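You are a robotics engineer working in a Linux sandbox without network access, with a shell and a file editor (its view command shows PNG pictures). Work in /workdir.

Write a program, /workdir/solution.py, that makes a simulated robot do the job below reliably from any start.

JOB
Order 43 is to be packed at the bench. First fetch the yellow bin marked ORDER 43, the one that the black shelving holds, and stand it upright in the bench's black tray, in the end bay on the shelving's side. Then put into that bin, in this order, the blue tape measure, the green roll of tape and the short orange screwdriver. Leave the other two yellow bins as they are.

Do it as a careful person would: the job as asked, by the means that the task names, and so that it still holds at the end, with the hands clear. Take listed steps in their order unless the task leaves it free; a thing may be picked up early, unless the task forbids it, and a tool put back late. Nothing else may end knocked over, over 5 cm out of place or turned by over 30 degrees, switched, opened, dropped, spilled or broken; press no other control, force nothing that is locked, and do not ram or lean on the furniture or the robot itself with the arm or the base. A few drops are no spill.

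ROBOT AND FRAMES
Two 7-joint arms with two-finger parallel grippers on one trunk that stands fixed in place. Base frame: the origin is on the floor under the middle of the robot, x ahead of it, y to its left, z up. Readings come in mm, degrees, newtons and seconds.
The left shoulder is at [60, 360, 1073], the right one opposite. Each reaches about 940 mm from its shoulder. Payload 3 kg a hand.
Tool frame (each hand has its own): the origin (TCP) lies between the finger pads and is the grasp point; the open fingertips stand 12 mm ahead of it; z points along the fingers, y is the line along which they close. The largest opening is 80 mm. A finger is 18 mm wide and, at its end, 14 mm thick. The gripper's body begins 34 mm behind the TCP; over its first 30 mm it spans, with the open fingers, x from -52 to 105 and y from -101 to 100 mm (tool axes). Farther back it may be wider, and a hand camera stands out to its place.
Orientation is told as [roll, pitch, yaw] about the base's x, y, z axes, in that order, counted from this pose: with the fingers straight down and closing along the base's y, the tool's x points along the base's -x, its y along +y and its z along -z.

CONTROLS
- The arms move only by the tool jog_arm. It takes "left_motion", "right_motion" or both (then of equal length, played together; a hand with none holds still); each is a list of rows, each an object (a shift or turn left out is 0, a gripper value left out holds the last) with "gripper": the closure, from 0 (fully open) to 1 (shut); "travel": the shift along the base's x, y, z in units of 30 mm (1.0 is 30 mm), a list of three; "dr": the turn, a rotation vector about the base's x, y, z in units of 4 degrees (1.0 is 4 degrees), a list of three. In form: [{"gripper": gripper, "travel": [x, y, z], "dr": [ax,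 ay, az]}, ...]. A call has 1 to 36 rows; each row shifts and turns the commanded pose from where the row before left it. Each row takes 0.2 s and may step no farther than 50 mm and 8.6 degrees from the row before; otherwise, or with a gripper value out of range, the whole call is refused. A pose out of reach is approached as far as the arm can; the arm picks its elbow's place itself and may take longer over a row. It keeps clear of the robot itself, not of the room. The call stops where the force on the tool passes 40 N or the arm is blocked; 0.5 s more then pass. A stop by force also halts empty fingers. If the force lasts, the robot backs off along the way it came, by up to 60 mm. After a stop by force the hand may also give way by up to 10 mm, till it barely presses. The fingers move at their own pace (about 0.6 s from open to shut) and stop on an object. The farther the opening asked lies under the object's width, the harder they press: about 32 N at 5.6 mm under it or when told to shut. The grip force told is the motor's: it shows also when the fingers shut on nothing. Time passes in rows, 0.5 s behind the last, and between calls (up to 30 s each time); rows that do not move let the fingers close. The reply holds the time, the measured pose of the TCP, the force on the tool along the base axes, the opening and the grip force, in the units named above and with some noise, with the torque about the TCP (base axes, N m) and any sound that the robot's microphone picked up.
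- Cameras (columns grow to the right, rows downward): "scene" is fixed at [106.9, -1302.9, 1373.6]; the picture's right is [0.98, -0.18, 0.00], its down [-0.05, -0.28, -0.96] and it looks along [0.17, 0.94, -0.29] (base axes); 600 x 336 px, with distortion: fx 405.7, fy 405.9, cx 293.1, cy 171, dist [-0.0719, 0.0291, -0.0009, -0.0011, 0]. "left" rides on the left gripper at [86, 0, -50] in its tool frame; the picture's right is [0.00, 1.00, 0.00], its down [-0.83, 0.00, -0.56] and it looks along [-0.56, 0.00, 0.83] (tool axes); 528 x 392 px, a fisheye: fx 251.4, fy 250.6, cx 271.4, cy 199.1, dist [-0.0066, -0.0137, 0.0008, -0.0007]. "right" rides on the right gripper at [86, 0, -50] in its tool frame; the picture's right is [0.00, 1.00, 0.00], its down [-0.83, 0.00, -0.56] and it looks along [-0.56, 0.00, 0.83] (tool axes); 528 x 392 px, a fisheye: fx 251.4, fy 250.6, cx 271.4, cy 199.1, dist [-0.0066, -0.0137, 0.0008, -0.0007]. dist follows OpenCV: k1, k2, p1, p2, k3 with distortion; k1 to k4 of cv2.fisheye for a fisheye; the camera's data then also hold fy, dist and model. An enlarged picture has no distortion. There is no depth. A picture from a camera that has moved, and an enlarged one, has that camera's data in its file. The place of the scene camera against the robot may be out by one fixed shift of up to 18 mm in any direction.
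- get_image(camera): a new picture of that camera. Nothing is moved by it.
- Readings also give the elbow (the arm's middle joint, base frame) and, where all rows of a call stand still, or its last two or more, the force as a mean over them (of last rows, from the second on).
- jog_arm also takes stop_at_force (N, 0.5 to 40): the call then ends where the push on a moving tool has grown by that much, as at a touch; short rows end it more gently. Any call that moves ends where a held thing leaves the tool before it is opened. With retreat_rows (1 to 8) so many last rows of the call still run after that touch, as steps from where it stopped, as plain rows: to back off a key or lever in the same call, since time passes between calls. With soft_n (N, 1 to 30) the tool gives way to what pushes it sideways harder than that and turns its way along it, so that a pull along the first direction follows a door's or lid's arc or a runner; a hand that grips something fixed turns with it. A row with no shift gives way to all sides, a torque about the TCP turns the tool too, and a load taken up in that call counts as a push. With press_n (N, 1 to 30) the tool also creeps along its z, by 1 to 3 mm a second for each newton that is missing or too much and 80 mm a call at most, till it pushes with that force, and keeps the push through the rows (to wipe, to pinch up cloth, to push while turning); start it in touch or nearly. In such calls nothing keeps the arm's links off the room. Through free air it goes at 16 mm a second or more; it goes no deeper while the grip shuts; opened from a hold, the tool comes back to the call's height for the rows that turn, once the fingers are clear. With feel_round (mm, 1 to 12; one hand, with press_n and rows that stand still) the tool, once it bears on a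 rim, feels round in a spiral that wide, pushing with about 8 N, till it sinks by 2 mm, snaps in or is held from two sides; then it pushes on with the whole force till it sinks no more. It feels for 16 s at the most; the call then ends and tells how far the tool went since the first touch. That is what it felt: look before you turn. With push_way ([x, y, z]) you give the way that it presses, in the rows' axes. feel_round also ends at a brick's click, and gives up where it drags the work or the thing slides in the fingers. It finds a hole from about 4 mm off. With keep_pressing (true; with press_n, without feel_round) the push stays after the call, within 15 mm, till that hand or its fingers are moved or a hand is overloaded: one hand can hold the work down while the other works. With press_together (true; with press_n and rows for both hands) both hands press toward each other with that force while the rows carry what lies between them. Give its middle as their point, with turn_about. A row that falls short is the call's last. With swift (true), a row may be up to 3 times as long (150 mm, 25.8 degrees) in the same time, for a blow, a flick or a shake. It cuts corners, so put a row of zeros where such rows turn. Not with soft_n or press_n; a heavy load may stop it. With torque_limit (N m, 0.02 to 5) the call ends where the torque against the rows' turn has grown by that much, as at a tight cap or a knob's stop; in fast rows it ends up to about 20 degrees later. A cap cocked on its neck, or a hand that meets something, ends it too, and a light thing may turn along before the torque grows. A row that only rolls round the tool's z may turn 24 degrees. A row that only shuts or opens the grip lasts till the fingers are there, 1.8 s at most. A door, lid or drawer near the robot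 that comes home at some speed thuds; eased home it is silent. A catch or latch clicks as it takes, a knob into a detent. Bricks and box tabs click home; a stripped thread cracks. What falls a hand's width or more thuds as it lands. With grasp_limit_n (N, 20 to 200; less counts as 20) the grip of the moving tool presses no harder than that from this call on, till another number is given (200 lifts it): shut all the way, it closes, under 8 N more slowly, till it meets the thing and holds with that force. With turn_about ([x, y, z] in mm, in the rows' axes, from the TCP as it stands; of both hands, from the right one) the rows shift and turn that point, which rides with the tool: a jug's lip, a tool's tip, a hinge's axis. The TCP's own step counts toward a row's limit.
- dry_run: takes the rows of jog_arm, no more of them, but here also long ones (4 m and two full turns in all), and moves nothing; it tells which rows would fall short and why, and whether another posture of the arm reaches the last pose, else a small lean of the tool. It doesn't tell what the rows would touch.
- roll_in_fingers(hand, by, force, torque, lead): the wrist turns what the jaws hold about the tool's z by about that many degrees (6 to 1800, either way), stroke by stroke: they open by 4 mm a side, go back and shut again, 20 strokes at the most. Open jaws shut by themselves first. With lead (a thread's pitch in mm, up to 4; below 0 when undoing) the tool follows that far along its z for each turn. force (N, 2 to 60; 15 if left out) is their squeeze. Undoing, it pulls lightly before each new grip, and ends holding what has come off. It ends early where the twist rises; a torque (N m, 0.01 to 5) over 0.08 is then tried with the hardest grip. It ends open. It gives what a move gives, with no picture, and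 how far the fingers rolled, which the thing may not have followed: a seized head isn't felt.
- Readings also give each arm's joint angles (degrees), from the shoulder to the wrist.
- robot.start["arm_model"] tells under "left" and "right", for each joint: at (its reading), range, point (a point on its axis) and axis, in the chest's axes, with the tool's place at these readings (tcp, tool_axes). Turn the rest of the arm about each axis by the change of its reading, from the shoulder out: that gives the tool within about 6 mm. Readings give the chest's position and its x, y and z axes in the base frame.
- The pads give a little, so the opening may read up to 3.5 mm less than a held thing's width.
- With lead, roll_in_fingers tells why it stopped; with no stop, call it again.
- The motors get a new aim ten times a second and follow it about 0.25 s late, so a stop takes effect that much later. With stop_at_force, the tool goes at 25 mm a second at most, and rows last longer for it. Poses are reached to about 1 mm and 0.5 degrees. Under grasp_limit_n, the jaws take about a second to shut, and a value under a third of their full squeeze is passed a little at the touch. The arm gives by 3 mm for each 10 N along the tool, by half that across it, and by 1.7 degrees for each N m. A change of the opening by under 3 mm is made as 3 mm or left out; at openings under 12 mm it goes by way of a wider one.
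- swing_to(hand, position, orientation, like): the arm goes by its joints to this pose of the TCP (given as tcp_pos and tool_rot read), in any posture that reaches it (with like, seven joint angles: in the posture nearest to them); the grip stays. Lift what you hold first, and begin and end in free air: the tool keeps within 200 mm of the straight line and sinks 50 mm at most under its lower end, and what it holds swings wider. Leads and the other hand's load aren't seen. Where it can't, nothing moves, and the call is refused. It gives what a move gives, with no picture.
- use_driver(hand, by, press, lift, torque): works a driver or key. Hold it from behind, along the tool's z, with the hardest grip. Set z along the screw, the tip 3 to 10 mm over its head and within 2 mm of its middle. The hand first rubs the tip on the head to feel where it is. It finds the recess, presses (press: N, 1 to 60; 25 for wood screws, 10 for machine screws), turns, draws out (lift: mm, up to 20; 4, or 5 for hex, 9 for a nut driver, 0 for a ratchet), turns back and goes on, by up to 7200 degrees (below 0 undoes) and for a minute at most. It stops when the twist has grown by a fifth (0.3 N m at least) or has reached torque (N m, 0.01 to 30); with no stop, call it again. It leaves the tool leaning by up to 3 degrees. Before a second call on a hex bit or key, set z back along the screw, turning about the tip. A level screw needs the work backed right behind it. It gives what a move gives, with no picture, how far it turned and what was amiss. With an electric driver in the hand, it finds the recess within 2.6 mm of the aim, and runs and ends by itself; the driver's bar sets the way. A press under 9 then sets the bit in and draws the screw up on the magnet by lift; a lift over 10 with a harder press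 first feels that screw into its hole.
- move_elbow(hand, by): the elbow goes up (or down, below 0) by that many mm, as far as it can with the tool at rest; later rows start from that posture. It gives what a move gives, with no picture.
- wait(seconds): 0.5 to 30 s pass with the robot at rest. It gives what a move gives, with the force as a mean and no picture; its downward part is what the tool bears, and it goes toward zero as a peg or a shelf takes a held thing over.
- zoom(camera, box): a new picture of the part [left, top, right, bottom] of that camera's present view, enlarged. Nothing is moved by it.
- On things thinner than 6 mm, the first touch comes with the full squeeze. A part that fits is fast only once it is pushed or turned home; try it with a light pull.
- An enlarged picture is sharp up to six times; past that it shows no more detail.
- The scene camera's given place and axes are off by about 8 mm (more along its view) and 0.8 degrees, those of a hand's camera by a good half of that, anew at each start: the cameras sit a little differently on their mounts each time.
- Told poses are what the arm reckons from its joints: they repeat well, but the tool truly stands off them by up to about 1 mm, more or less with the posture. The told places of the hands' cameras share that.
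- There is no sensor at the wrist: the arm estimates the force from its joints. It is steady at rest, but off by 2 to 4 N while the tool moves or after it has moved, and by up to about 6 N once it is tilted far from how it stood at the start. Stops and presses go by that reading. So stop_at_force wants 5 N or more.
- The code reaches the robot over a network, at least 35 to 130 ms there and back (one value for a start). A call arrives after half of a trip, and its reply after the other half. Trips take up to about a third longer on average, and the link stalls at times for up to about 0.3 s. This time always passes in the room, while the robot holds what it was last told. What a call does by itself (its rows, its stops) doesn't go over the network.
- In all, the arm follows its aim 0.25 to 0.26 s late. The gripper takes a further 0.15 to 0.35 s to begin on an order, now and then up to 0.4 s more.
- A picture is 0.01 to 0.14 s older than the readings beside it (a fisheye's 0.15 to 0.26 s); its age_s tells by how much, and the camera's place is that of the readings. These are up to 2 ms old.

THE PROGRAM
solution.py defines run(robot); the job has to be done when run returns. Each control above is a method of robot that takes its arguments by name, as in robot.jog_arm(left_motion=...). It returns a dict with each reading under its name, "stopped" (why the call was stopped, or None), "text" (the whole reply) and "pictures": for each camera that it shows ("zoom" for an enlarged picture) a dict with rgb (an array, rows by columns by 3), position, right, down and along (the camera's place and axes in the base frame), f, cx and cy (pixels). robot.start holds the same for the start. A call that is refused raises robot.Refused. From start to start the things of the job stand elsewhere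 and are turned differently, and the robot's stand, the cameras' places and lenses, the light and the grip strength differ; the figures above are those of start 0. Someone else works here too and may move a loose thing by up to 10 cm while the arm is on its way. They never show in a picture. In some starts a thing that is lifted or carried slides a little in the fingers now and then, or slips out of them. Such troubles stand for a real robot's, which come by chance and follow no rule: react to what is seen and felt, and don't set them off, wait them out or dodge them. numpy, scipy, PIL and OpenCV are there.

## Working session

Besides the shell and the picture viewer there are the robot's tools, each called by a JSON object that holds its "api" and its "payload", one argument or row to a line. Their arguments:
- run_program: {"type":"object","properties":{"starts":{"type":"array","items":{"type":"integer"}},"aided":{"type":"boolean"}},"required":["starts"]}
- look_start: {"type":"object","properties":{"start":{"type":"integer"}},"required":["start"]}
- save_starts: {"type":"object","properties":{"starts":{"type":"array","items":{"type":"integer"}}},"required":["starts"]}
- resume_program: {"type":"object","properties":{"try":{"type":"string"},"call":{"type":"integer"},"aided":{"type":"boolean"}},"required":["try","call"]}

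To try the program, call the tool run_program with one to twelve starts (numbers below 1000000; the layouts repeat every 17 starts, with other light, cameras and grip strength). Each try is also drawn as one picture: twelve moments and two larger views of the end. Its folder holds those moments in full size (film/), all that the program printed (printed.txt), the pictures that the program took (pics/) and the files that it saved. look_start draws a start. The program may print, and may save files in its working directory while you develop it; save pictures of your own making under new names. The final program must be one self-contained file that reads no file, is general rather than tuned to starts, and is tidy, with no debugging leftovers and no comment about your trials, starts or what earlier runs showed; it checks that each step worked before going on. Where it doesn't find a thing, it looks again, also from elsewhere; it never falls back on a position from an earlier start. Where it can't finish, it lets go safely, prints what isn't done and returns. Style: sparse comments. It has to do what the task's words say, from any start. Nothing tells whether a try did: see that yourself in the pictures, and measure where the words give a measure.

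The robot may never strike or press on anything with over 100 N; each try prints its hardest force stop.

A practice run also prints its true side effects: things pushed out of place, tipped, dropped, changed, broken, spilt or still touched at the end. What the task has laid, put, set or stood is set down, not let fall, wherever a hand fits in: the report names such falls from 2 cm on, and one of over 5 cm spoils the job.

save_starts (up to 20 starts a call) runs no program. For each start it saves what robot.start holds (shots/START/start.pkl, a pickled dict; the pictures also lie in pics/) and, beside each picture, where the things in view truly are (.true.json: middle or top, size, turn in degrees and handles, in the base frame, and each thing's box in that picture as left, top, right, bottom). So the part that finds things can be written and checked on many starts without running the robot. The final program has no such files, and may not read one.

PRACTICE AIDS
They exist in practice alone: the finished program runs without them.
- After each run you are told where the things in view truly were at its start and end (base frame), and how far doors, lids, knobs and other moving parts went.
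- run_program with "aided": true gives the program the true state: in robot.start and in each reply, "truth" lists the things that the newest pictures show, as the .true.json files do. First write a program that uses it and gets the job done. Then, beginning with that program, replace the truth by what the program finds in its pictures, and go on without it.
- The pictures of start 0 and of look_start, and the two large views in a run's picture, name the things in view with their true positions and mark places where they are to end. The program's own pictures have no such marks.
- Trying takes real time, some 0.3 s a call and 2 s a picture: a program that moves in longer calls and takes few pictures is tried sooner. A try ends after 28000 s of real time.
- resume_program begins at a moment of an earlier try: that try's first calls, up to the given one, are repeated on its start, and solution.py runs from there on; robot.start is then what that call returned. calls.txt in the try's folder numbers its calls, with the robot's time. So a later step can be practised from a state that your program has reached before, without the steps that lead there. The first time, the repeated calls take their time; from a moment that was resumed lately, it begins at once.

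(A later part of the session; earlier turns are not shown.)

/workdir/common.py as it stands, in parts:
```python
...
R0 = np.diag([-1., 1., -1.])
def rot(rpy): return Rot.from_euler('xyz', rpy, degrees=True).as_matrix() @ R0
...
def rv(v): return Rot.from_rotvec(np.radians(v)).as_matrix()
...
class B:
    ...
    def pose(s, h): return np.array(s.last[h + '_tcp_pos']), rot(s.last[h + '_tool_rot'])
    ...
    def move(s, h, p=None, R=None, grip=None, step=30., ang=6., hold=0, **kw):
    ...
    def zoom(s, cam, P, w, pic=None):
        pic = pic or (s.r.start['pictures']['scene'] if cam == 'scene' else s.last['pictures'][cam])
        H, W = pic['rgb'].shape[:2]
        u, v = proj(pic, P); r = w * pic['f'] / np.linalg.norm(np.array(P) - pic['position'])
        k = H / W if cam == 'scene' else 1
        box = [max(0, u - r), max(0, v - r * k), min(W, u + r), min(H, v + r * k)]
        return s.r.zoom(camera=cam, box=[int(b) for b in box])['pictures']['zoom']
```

View /workdir/pics/a.png

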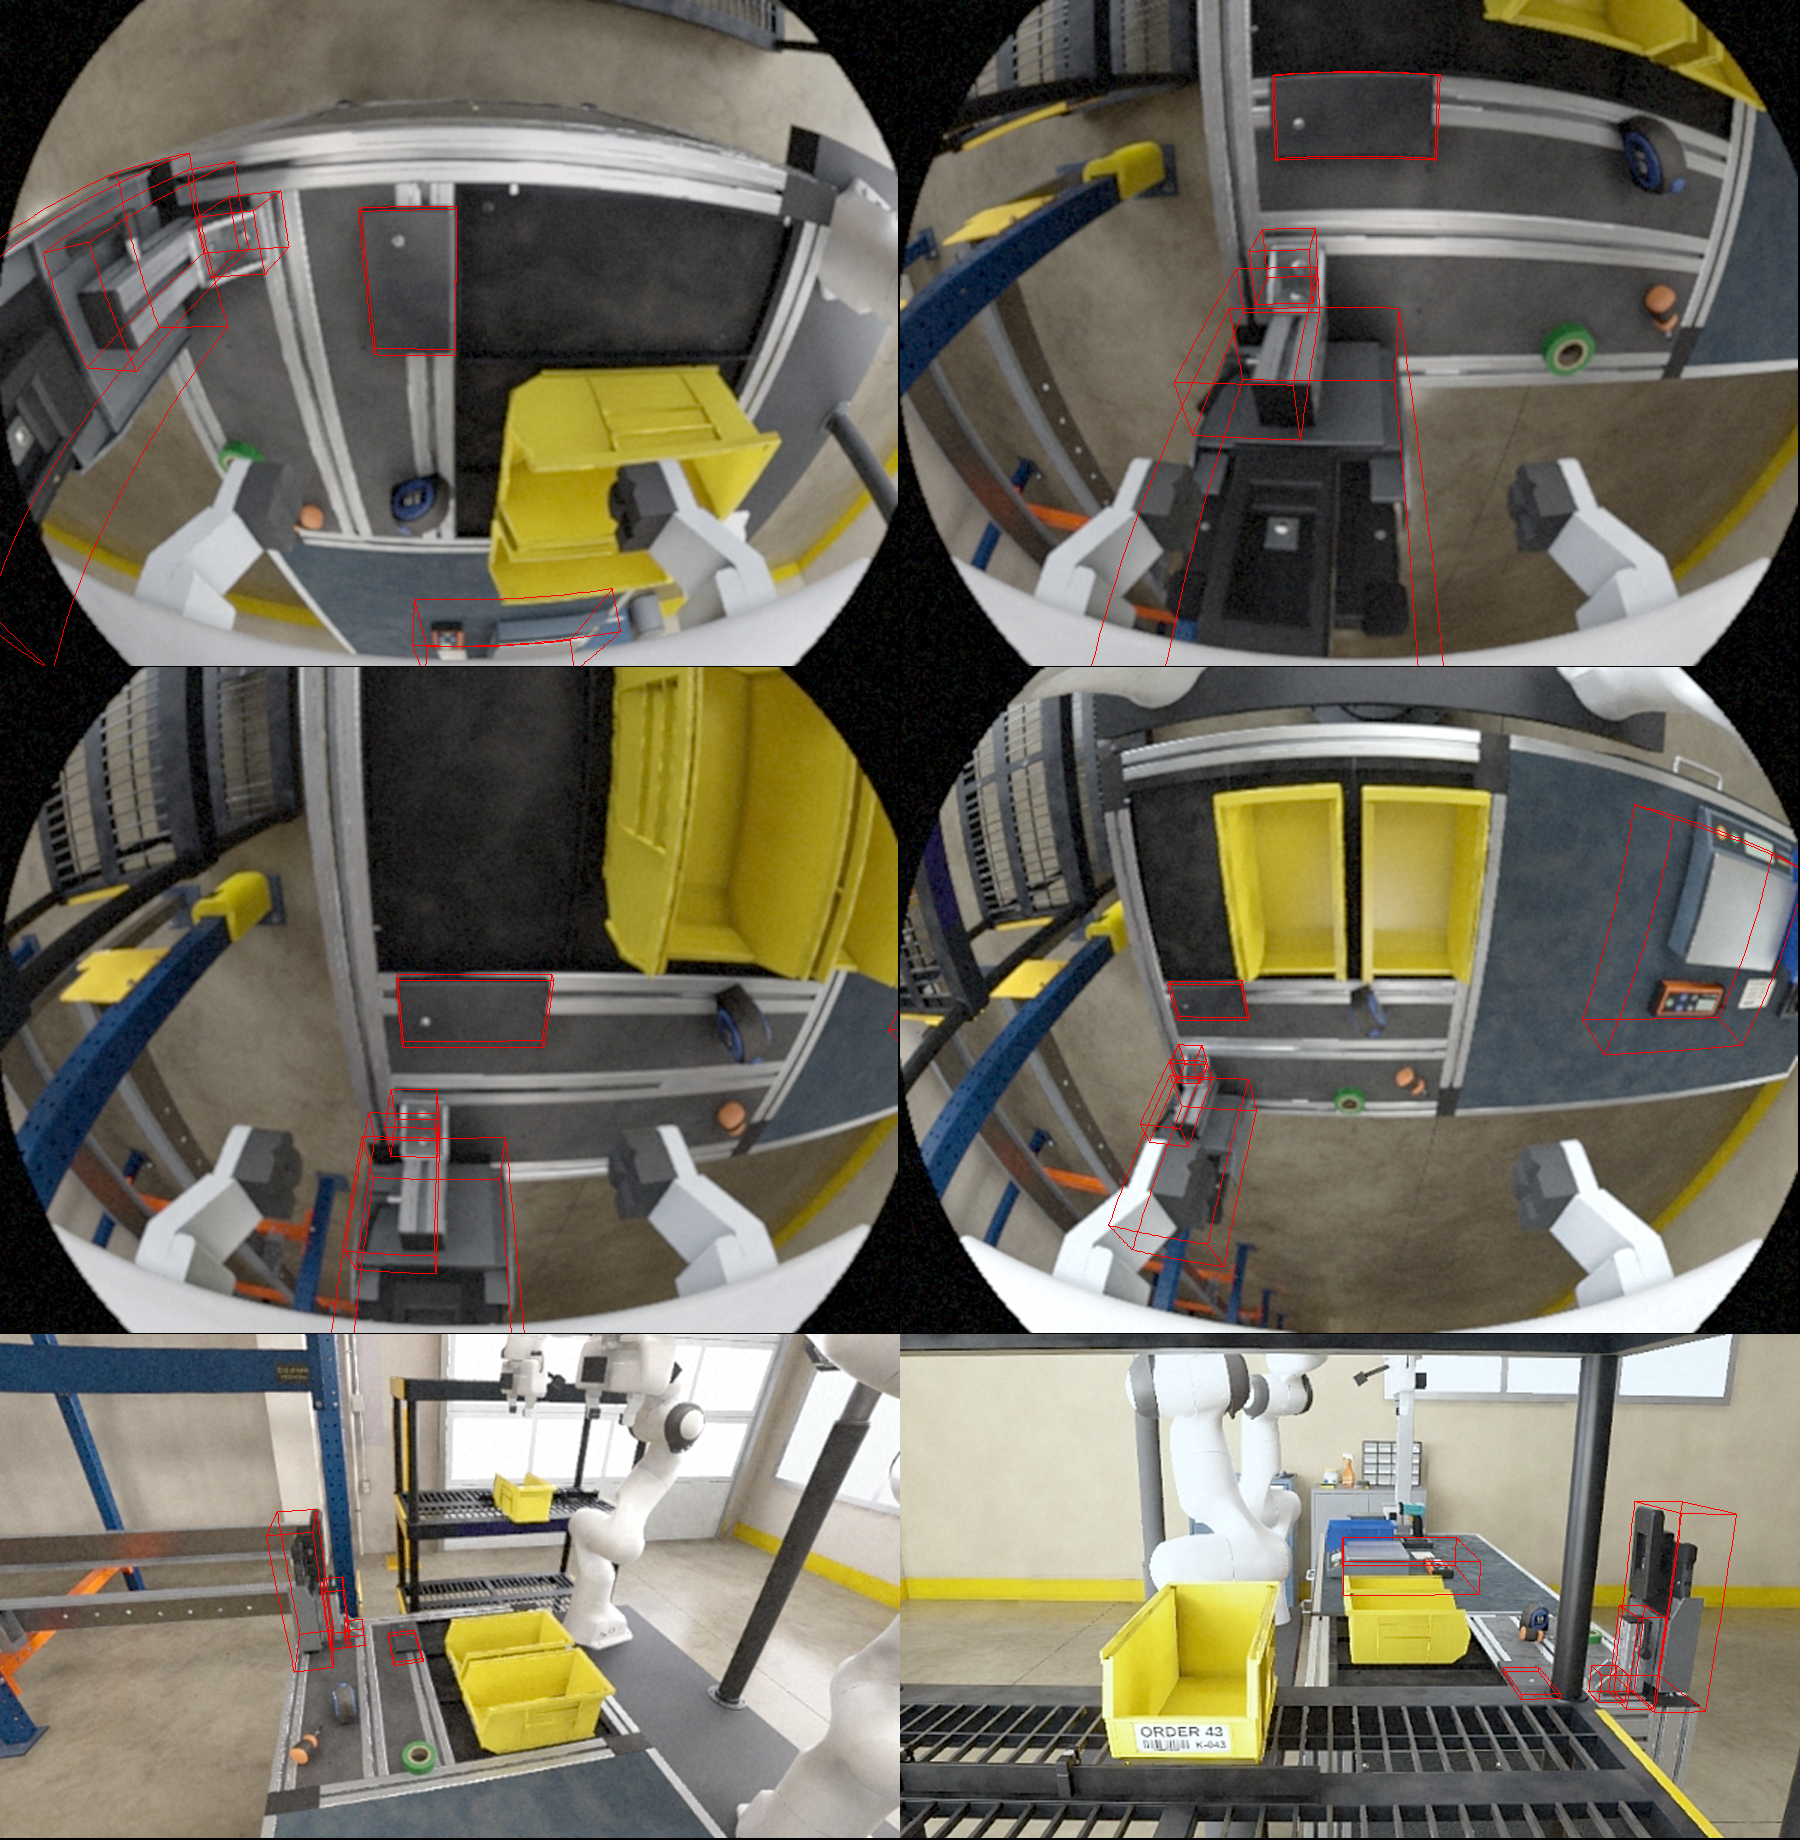

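```bash
cd /workdir; cat > ex.py <<'E'
def run(robot):
    b = B(robot); log = []
    def shot(h, targets):
        r = robot.get_image(camera=h); pic = r['pictures'][h]
        log.append((b.pose(h), pic, r.get('truth'), 'full'))
        for n, P, w in targets:
            log.append((b.pose(h), b.zoom(h, P, w, pic), None, n))
    T = {t['name']: t for t in robot.start['truth']}
    tm = np.array(T['tape measure']['centre']); sd = np.array(T['stubby screwdriver']['centre']); ro = np.array(T['insulating tape']['centre'])
    b.move('left', [400, 330, 1300], rot([0, 0, 0]))
    b.move('right', [350, -450, 1480], rot([0, 0, 0]))
    b.move('right', [470, -150, 1200], rot([0, 0, 0]))
    shot('right', [])
    b.move('right', [470, -100, 1150], rot([0, 0, 90]))
    shot('right', [])
    b.move('right', [430, -50, 1200], rot([0, 0, -80]))
    shot('right', [])
    for yaw, pitch, d in ((-70, 0, 130), (-70, -20, 130), (20, 34, 120), (20, 0, 130), (65, 0, 120), (110, 34, 110), (110, -20, 170), (155, 0, 130), (200, 0, 130), (200, 34, 110)):
        R = rv([0, 0, yaw]) @ rv([0, pitch, 0]) @ R0
        view = R @ np.array([-.56, 0, .83])
        p = tm - view * (d + 110) - R @ np.array([86, 0, -50])
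        p[2] = max(p[2], 1010)
        b.move('right', p, R)
        shot('right', [('tm', tm, 65), ('sd', sd, 65)])
    pickle.dump(log, open('views.pkl', 'wb'))
E
cat common.py ex.py > solution.py
```

```text
(no output)
```

{"api": "run_program", "payload": {
  "starts": [6],
  "aided": true
}}

```text
start 6: the program ran to its end; ended at 49 s after 48 calls; force stops 0; side effects: none; picture: runs/006_start6/film.png
truly, at the start (base frame, mm): parts bin middle [120.0, -833.0, 1061.0], turned -179.0 degrees; right tray bay top [433.0, -306.0, 814.0], turned -90.0 degrees; tape measure middle [650.0, -190.0, 859.0], turned -160.0 degrees; yellow bin top [120.0, -819.0, 1002.0], turned -179.0 degrees; insulating tape middle [832.0, -19.0, 835.0], turned 136.0 degrees; stubby screwdriver middle [647.0, -47.0, 842.0], turned -127.0 degrees
truly, at the end (base frame, mm): parts bin middle [120.0, -833.0, 1061.0], turned -179.0 degrees; right tray bay top [433.0, -306.0, 814.0], turned -90.0 degrees; tape measure middle [650.0, -190.0, 859.0], turned -160.0 degrees; insulating tape middle [832.0, -19.0, 835.0], turned 136.0 degrees; stubby screwdriver middle [647.0, -47.0, 842.0], turned -127.0 degrees; parts bin middle [419.0, -134.0, 877.0], turned -89.0 degrees; rugged tablet middle [864.0, -348.0, 1021.0], turned -90.0 degrees; clamp lever middle [830.0, -408.0, 930.0], turned to 0.0 degrees (shut 0.0, open 75.0); tablet holder middle [874.0, -348.0, 912.0], slid to -0.0 (shut 0.0, open 60.0); parts bin middle [420.0, 33.0, 877.0], turned -90.0 degrees
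truly, parts that move: tablet holder slides from 0 (shut) to 60 (open) mm: -0 at the start, -0 to -0 on the way, -0 at the end; clamp lever turns from 0 (shut) to 75 (open) degrees: 0 at the start, 0 to 0 on the way, 0 at the end
move t 3.2 [400.3, 329.7, 1299.2] [-0.1, 0.0, 0.0] F [-0.6, -0.1, -0.1] M [-0.09, -0.11, 0.09] w 79.9 0.0 q [32.8, -38.3, -17.2, 118.5, -10.6, 98.3, 17.5] None []
move t 6.2 [349.5, -450.0, 1479.9] [0.0, 0.2, 0.0] F [-0.9, -0.3, -0.1] M [0.01, -0.2, 0.04] w 79.9 0.2 q [-63.3, -27.3, 23.7, 76.7, 13.4, 127.9, -33.7] None []
move t 9.8 [469.5, -149.0, 1198.8] [0.0, -0.1, 0.0] F [-0.4, -0.9, 0.3] M [0.04, -0.1, 0.1] w 79.9 0.0 q [-60.1, -53.9, 57.7, 115.6, 43.6, 97.7, -9.8] None []
move t 13.8 [469.5, -99.9, 1151.2] [0.1, 0.0, 89.9] F [-0.5, -0.7, 0.1] M [0.02, -0.07, 0.05] w 79.9 0.0 q [-44.9, -36.7, 62.4, 119.6, 32.4, 81.2, -83.6] None []
move t 20.4 [429.3, -50.8, 1200.6] [0.0, -0.2, -80.1] F [-1.0, -0.5, 0.5] M [0.01, 0.0, 0.05] w 79.9 0.0 q [-63.5, -70.0, 56.6, 109.6, 57.5, 111.8, 74.4] None []
move t 23.1 [633.0, -144.7, 1009.6] [-0.4, 0.2, -70.0] F [-1.4, -0.5, 1.1] M [0.13, -0.08, 0.01] w 79.9 0.0 q [-93.9, -69.6, 85.2, 103.3, 69.1, 90.2, 52.0] None []
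move t 24.9 [617.2, -100.1, 1010.5] [0.3, -20.0, -70.2] F [-0.7, -1.0, 1.6] M [0.1, -0.11, 0.1] w 79.9 0.0 q [-85.7, -80.9, 81.8, 101.9, 62.0, 86.1, 61.0] None []
move t 29.6 [690.8, -175.0, 1010.4] [0.1, 34.1, 20.5] F [-1.0, -0.5, -2.7] M [0.09, -0.13, 0.18] w 79.9 0.1 q [-147.1, -70.4, 115.0, 28.2, 49.9, 129.2, -16.7] None []
move t 32.1 [604.6, -206.9, 1009.6] [0.1, -0.3, 19.8] F [-0.4, -0.8, 1.1] M [0.05, -0.1, -0.01] w 79.9 0.0 q [-89.3, -59.1, 86.3, 114.9, 60.6, 80.3, -42.6] None []
move t 34.7 [631.5, -228.5, 1010.0] [0.2, 0.2, 65.2] F [-1.1, 0.1, 0.2] M [-0.03, -0.16, 0.04] w 79.9 0.0 q [-96.1, -51.6, 92.5, 110.6, 53.8, 75.7, -86.3] None []
move t 37.8 [635.5, -150.2, 1009.8] [-0.3, 33.8, 109.8] F [-2.0, -1.4, 1.3] M [0.08, -0.26, 0.32] w 79.9 0.1 q [-85.3, -65.1, 93.8, 106.3, 34.5, 65.6, -108.7] None []
move t 40.6 [694.4, -309.6, 1009.8] [-0.1, -19.7, 110.0] F [0.3, 0.3, 0.5] M [0.07, 0.02, 0.01] w 79.9 0.0 q [-130.0, -41.8, 113.6, 93.6, 54.0, 85.9, -137.1] None []
move t 43.4 [692.9, -211.4, 1009.5] [0.3, -0.2, 154.8] F [-0.8, -1.0, 1.0] M [-0.06, -0.12, 0.09] w 79.9 0.0 q [-113.2, -41.4, 112.4, 97.0, 40.4, 70.3, -165.4] None []
move t 46.0 [695.9, -174.4, 1011.1] [-0.1, -0.1, -160.0] F [0.0, -0.9, 0.4] M [0.14, -0.06, 0.02] w 79.9 0.1 q [-116.5, -37.6, 120.7, 94.4, 34.5, 68.3, -203.9] None []
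move t 48.5 [609.1, -204.3, 1009.3] [-0.1, 34.4, -160.0] F [0.1, -0.5, 3.9] M [0.05, 0.34, 0.14] w 79.9 0.1 q [-97.3, -1.4, 116.5, 141.5, 25.7, 3.8, -205.6] None []
```

```bash
cd /workdir; python3 -c "
from lib import *
log=pickle.load(open('runs/006_start6/views.pkl','rb'))
for n,out in(('tm','a'),('sd','b')):
    ims=[(255*(z['rgb'][:,:,::-1]/255.)**.8).astype(np.uint8) for _,z,_,k in log if k==n]
    ims=[cv2.resize(i,(400,400) if n=='tm' else (300,300)) for i in ims]
    cv2.imwrite(f'pics/{out}.png',np.vstack([np.hstack(ims[:5]),np.hstack(ims[5:])]))
"
```

```text
(no output)
```

View /workdir/pics/a.png

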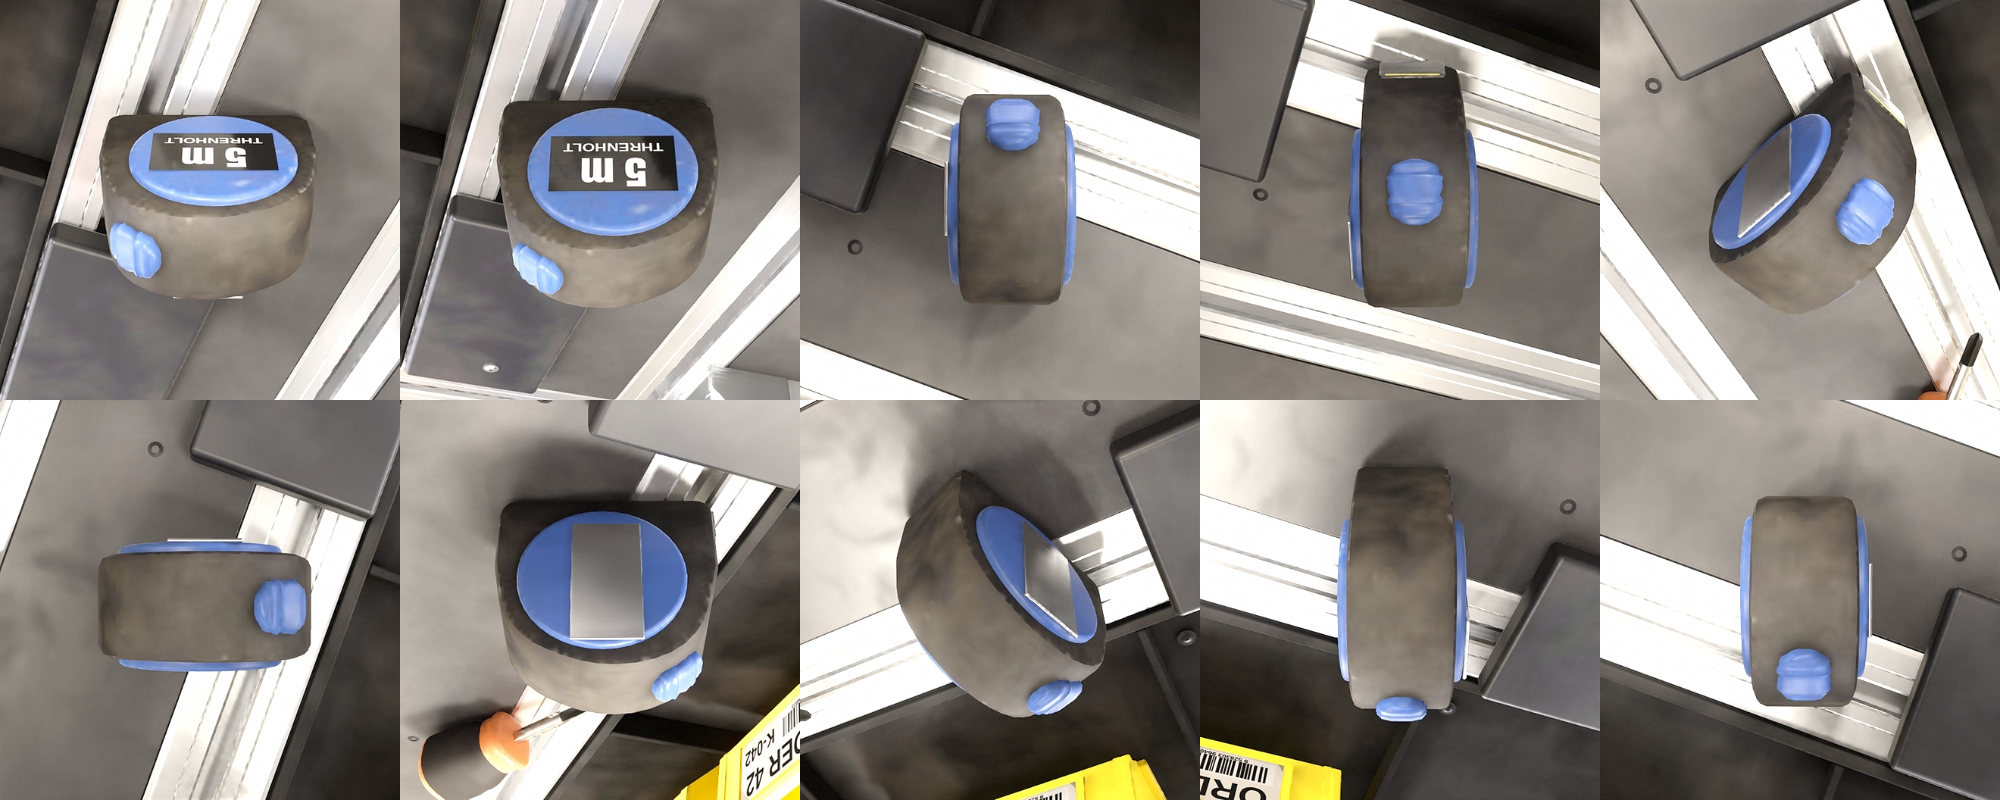

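View /workdir/pics/b.png

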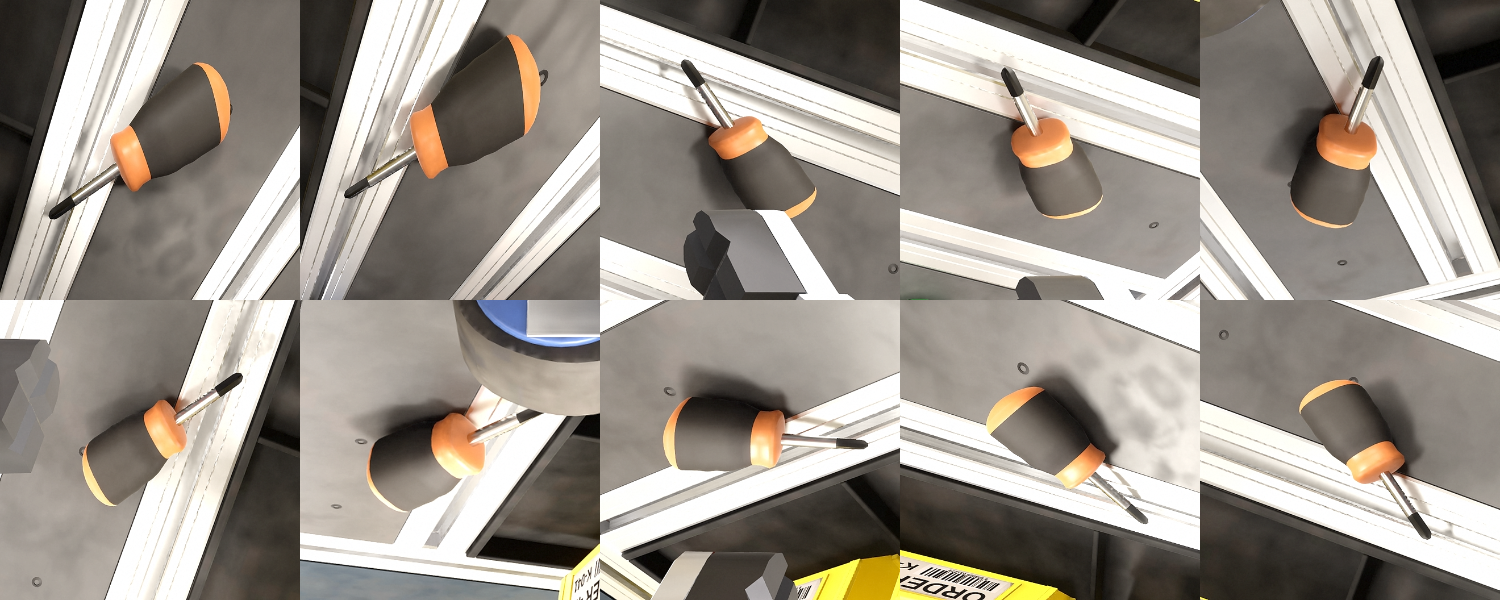

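```bash
cd /workdir; ls; echo; cat lib.py; echo ------; cat common.py; echo ------; cat kin.py; echo ------; cat simik.py
```

```text
ba.py
common.py
ex.py
f2.py
fam.py
fitin.py
kin.py
lib.py
mont.py
ov.py
pics
runs
shots
simik.py
solution.py
start0
summ.py
v1.py

import numpy as np, cv2, json, pickle
from scipy.spatial.transform import Rotation as Rot
def loadpic(path):
    p=json.load(open(path[:-4]+'.json'))
    for k in ('position','right','down','along','dist'):
        if k in p: p[k]=np.array(p[k],float)
    p['rgb']=cv2.imread(path)[:,:,::-1].copy()
    return p
def axes(p): return np.array([p['right'],p['down'],p['along']])
def project(p,P):
    c=(np.asarray(P,float)-p['position'])@axes(p).T
    x,y,z=c[...,0],c[...,1],c[...,2]
    m=p.get('model')
    if m=='fisheye':
        r=np.hypot(x,y)+1e-9; t=np.arctan2(r,z); k=p['dist']
        td=t*(1+k[0]*t**2+k[1]*t**4+k[2]*t**6+k[3]*t**8)
        a,b=td*x/r,td*y/r
    else:
        a,b=x/z,y/z
        if m=='radial':
            k1,k2,p1,p2,k3=p['dist']; r2=a*a+b*b; g=1+k1*r2+k2*r2*r2+k3*r2**3
            a,b=a*g+2*p1*a*b+p2*(r2+2*a*a), b*g+p1*(r2+2*b*b)+2*p2*a*b
    return np.stack([p['cx']+p['f']*a,p['cy']+p.get('fy',p['f'])*b],-1)
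def ray(p,uv):
    uv=np.asarray(uv,float)
    a=(uv[...,0]-p['cx'])/p['f']; b=(uv[...,1]-p['cy'])/p.get('fy',p['f'])
    m=p.get('model')
    if m=='fisheye':
        td=np.hypot(a,b)+1e-9; t=td.copy(); k=p['dist']
        for _ in range(10): t=td/(1+k[0]*t**2+k[1]*t**4+k[2]*t**6+k[3]*t**8)
        c=np.stack([np.sin(t)*a/td,np.sin(t)*b/td,np.cos(t)],-1)
    else:
        if m=='radial':
            q=cv2.undistortPoints(np.stack([a,b],-1).reshape(-1,1,2),np.eye(3),p['dist']).reshape(uv.shape); a,b=q[...,0],q[...,1]
        c=np.stack([a,b,np.ones_like(a)],-1); c/=np.linalg.norm(c,axis=-1,keepdims=True)
    return c@axes(p)
def hit(p,uv,ax,val):
    d=ray(p,uv); t=(val-p['position'][ax])/d[...,ax]
    return p['position']+d*t[...,None] if d.ndim>1 else p['position']+d*t
def tri(obs):
    A=np.zeros((3,3)); b=np.zeros(3)
    for p,uv in obs:
        d=ray(p,uv); M=np.eye(3)-np.outer(d,d); A+=M; b+=M@p['position']
    X=np.linalg.solve(A,b)
    return X,[np.round(np.linalg.norm(np.cross(X-p['position'],ray(p,uv))),1) for p,uv in obs]
------
import numpy as np, pickle, cv2
from scipy.spatial.transform import Rotation as Rot
R0 = np.diag([-1., 1., -1.])
def rot(rpy): return Rot.from_euler('xyz', rpy, degrees=True).as_matrix() @ R0
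def rpy(R): return Rot.from_matrix(R @ R0).as_euler('xyz', degrees=True)
def rv(v): return Rot.from_rotvec(np.radians(v)).as_matrix()
def proj(pic, P):
    d = np.asarray(P, float) - pic['position']
    x, y, z = d @ pic['right'], d @ pic['down'], d @ pic['along']
    if pic.get('model') == 'fisheye':
        r = np.hypot(x, y); t = np.arctan2(r, z)
        return pic['cx'] + pic['f'] * t * x / r, pic['cy'] + pic['f'] * t * y / r
    return pic['cx'] + pic['f'] * x / z, pic['cy'] + pic['f'] * y / z
class B:
    def __init__(s, robot):
        s.r = robot; s.last = robot.start; s.n = 0
    def pose(s, h): return np.array(s.last[h + '_tcp_pos']), rot(s.last[h + '_tool_rot'])
    def show(s, h, tag=''):
        l = s.last
        print(tag, 't', l['time'], l[h + '_tcp_pos'], l[h + '_tool_rot'], 'F', l[h + '_wrist_force'], 'M', l[h + '_moment'], 'w', l[h + '_grip_width'], l[h + '_grasp_force'], 'q', l[h + '_joint angles'], l['stopped'], list(l.get('pictures', {})))
    def move(s, h, p=None, R=None, grip=None, step=30., ang=6., hold=0, **kw):
        p0, Ra = s.pose(h)
        p = p0 if p is None else np.array(p, float); R = Ra if R is None else R
        w = Rot.from_matrix(R @ Ra.T).as_rotvec(degrees=True); d = p - p0
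        n = int(max(1, np.ceil(np.linalg.norm(d) / step), np.ceil(np.linalg.norm(w) / ang)))
        row = {'travel': list(d / n / 30), 'dr': list(w / n / 4)}
        if grip is not None: row['gripper'] = grip
        rows = [row] * n + [{'travel': [0, 0, 0]}] * hold
        for i in range(0, len(rows), 36):
            s.last = s.r.jog_arm(**{h + '_motion': rows[i:i + 36]}, **kw)
            if s.last['stopped']: break
        s.show(h, 'move'); return s.last
    def grip(s, h, g, **kw):
        s.last = s.r.jog_arm(**{h + '_motion': [{'gripper': g}] * 4}, **kw); s.show(h, 'grip'); return s.last
    def swing(s, h, p, R, like=None):
        kw = {} if like is None else {'like': [float(a) for a in like]}
        s.last = s.r.swing_to(hand=h, position=[float(a) for a in p], orientation=[float(a) for a in rpy(R)], **kw); s.show(h, 'swing'); return s.last
    def zoom(s, cam, P, w, pic=None):
        pic = pic or (s.r.start['pictures']['scene'] if cam == 'scene' else s.last['pictures'][cam])
        H, W = pic['rgb'].shape[:2]
        u, v = proj(pic, P); r = w * pic['f'] / np.linalg.norm(np.array(P) - pic['position'])
        k = H / W if cam == 'scene' else 1
        box = [max(0, u - r), max(0, v - r * k), min(W, u + r), min(H, v + r * k)]
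        return s.r.zoom(camera=cam, box=[int(b) for b in box])['pictures']['zoom']
------
import numpy as np
from scipy.spatial.transform import Rotation as Rot
def skew(a): return np.array([[0,-a[2],a[1]],[a[2],0,-a[0]],[-a[1],a[0],0]])
class Arm:
    def __init__(s, start, hand):
        m = start['arm_model'][hand]
        C = np.array(start['chest axes']).T; c = np.array(start['chest position'])
        s.at = np.array(m['at']); s.lo, s.hi = np.array(m['range']).T
        s.pt = np.array(m['point']) @ C.T + c
        s.ax = np.array(m['axis']) @ C.T; s.ax /= np.linalg.norm(s.ax, axis=1)[:, None]
        s.tcp = C @ np.array(m['tcp']) + c
        s.R = C @ np.array(m['tool_axes']).T
        s.K = [skew(a) for a in s.ax]
    def frames(s, q):
        R = np.eye(3); t = np.zeros(3); out = []
        for i, a in enumerate(np.radians(q - s.at)):
            K = s.K[i]; Q = np.eye(3) + np.sin(a) * K + (1 - np.cos(a)) * K @ K
            t = t + R @ (s.pt[i] - Q @ s.pt[i]); R = R @ Q; out.append((R, t))
        return out
    def fk(s, q):
        R, t = s.frames(np.array(q, float))[-1]
        return R @ s.tcp + t, R @ s.R
    def joints(s, q):
        F = s.frames(np.array(q, float))
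        return np.array([R @ p + t for (R, t), p in zip(F, s.pt)]), np.array([R @ a for (R, t), a in zip(F, s.ax)])
# link, centre relative to the shoulder with all joints at zero, radius
BALLS=[(0,0,-60,0,60),(0,0,0,-120,62),(0,0,0,-180,62),
 (1,0,65,0,60),(1,0,25,70,58),(1,0,0,120,58),(1,0,0,170,58),
 (2,0,0,216,58),(2,25,25,265,55),(2,82,60,316,54),(2,82,20,316,54),
 (3,82,-20,316,54),(3,82,-60,316,54),(3,30,-25,365,55),(3,0,0,411,57),
 (4,0,0,460,56),(4,0,10,495,48),(4,0,52,530,40),(4,0,80,570,32),(4,0,88,610,32),(4,0,92,650,34),(4,0,82,700,48),(4,0,35,700,50),
 (5,0,-9,700,50),(5,-45,0,690,48),(5,-88,0,662,46),(5,-88,0,705,46),(5,-88,0,740,46)]
def balls(A,q):
    F0=A.frames(np.zeros(7)); F=A.frames(np.array(q,float)); out=[]
    for l,x,y,z,r in BALLS:
        P=A.pt[0]+[x,y,z]; R,t=F0[l]; P=R.T@(P-t); R,t=F[l]; out.append([*(R@P+t),r])
    return np.array(out)
------
from kin import *
from common import rot, rpy
import pickle, re, sys
np.set_printoptions(precision=1,suppress=True,linewidth=200)
def jac(A,q):
    F=A.frames(q); R,t=F[-1]; p=R@A.tcp+t; Rt=R@A.R
    P=np.array([R@a+t for (R,t),a in zip(F,A.pt)]); Z=np.array([R@a for (R,t),a in zip(F,A.ax)])
    return p,Rt,np.vstack([np.cross(Z,p-P).T/1000,Z.T])
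def follow(A,q,p1,R1,W=np.ones(7),n=30,null=None):
    q=np.array(q,float); p0,R0=A.fk(q); w=Rot.from_matrix(R1@R0.T).as_rotvec()
    for k in range(1,n+1):
        pt=p0+(p1-p0)*k/n; Rt=Rot.from_rotvec(w*k/n).as_matrix()@R0
        for it in range(3):
            p,R,J=jac(A,q); e=np.r_[(pt-p)/1000,Rot.from_matrix(Rt@R.T).as_rotvec()]
            Jp=(W[:,None]*J.T)@np.linalg.inv(J@(W[:,None]*J.T)+1e-6*np.eye(6))
            q=q+np.degrees(Jp@e)
    return q
def parse(fn):
    out=[]
    for l in open(fn):
        m=re.match(r'move t \S+ (\[.*?\]) (\[.*?\]).* q (\[.*?\])',l)
        if m: out.append([np.array(eval(g)) for g in m.groups()])
    return out
if __name__=='__main__':
    d=pickle.load(open('shots/4/start.pkl','rb')); A=Arm(d,'right'); q=A.at
    for p,r,q1 in parse('runs/004_start4/printed.txt'):
        print(follow(A,q,p,rot(r)),q1); q=q1
    A=Arm(d,'left'); q=A.at
    for p,r,q1 in parse('runs/003_start4/printed.txt'):
        print(follow(A,q,p,rot(r)),q1); q=q1
```

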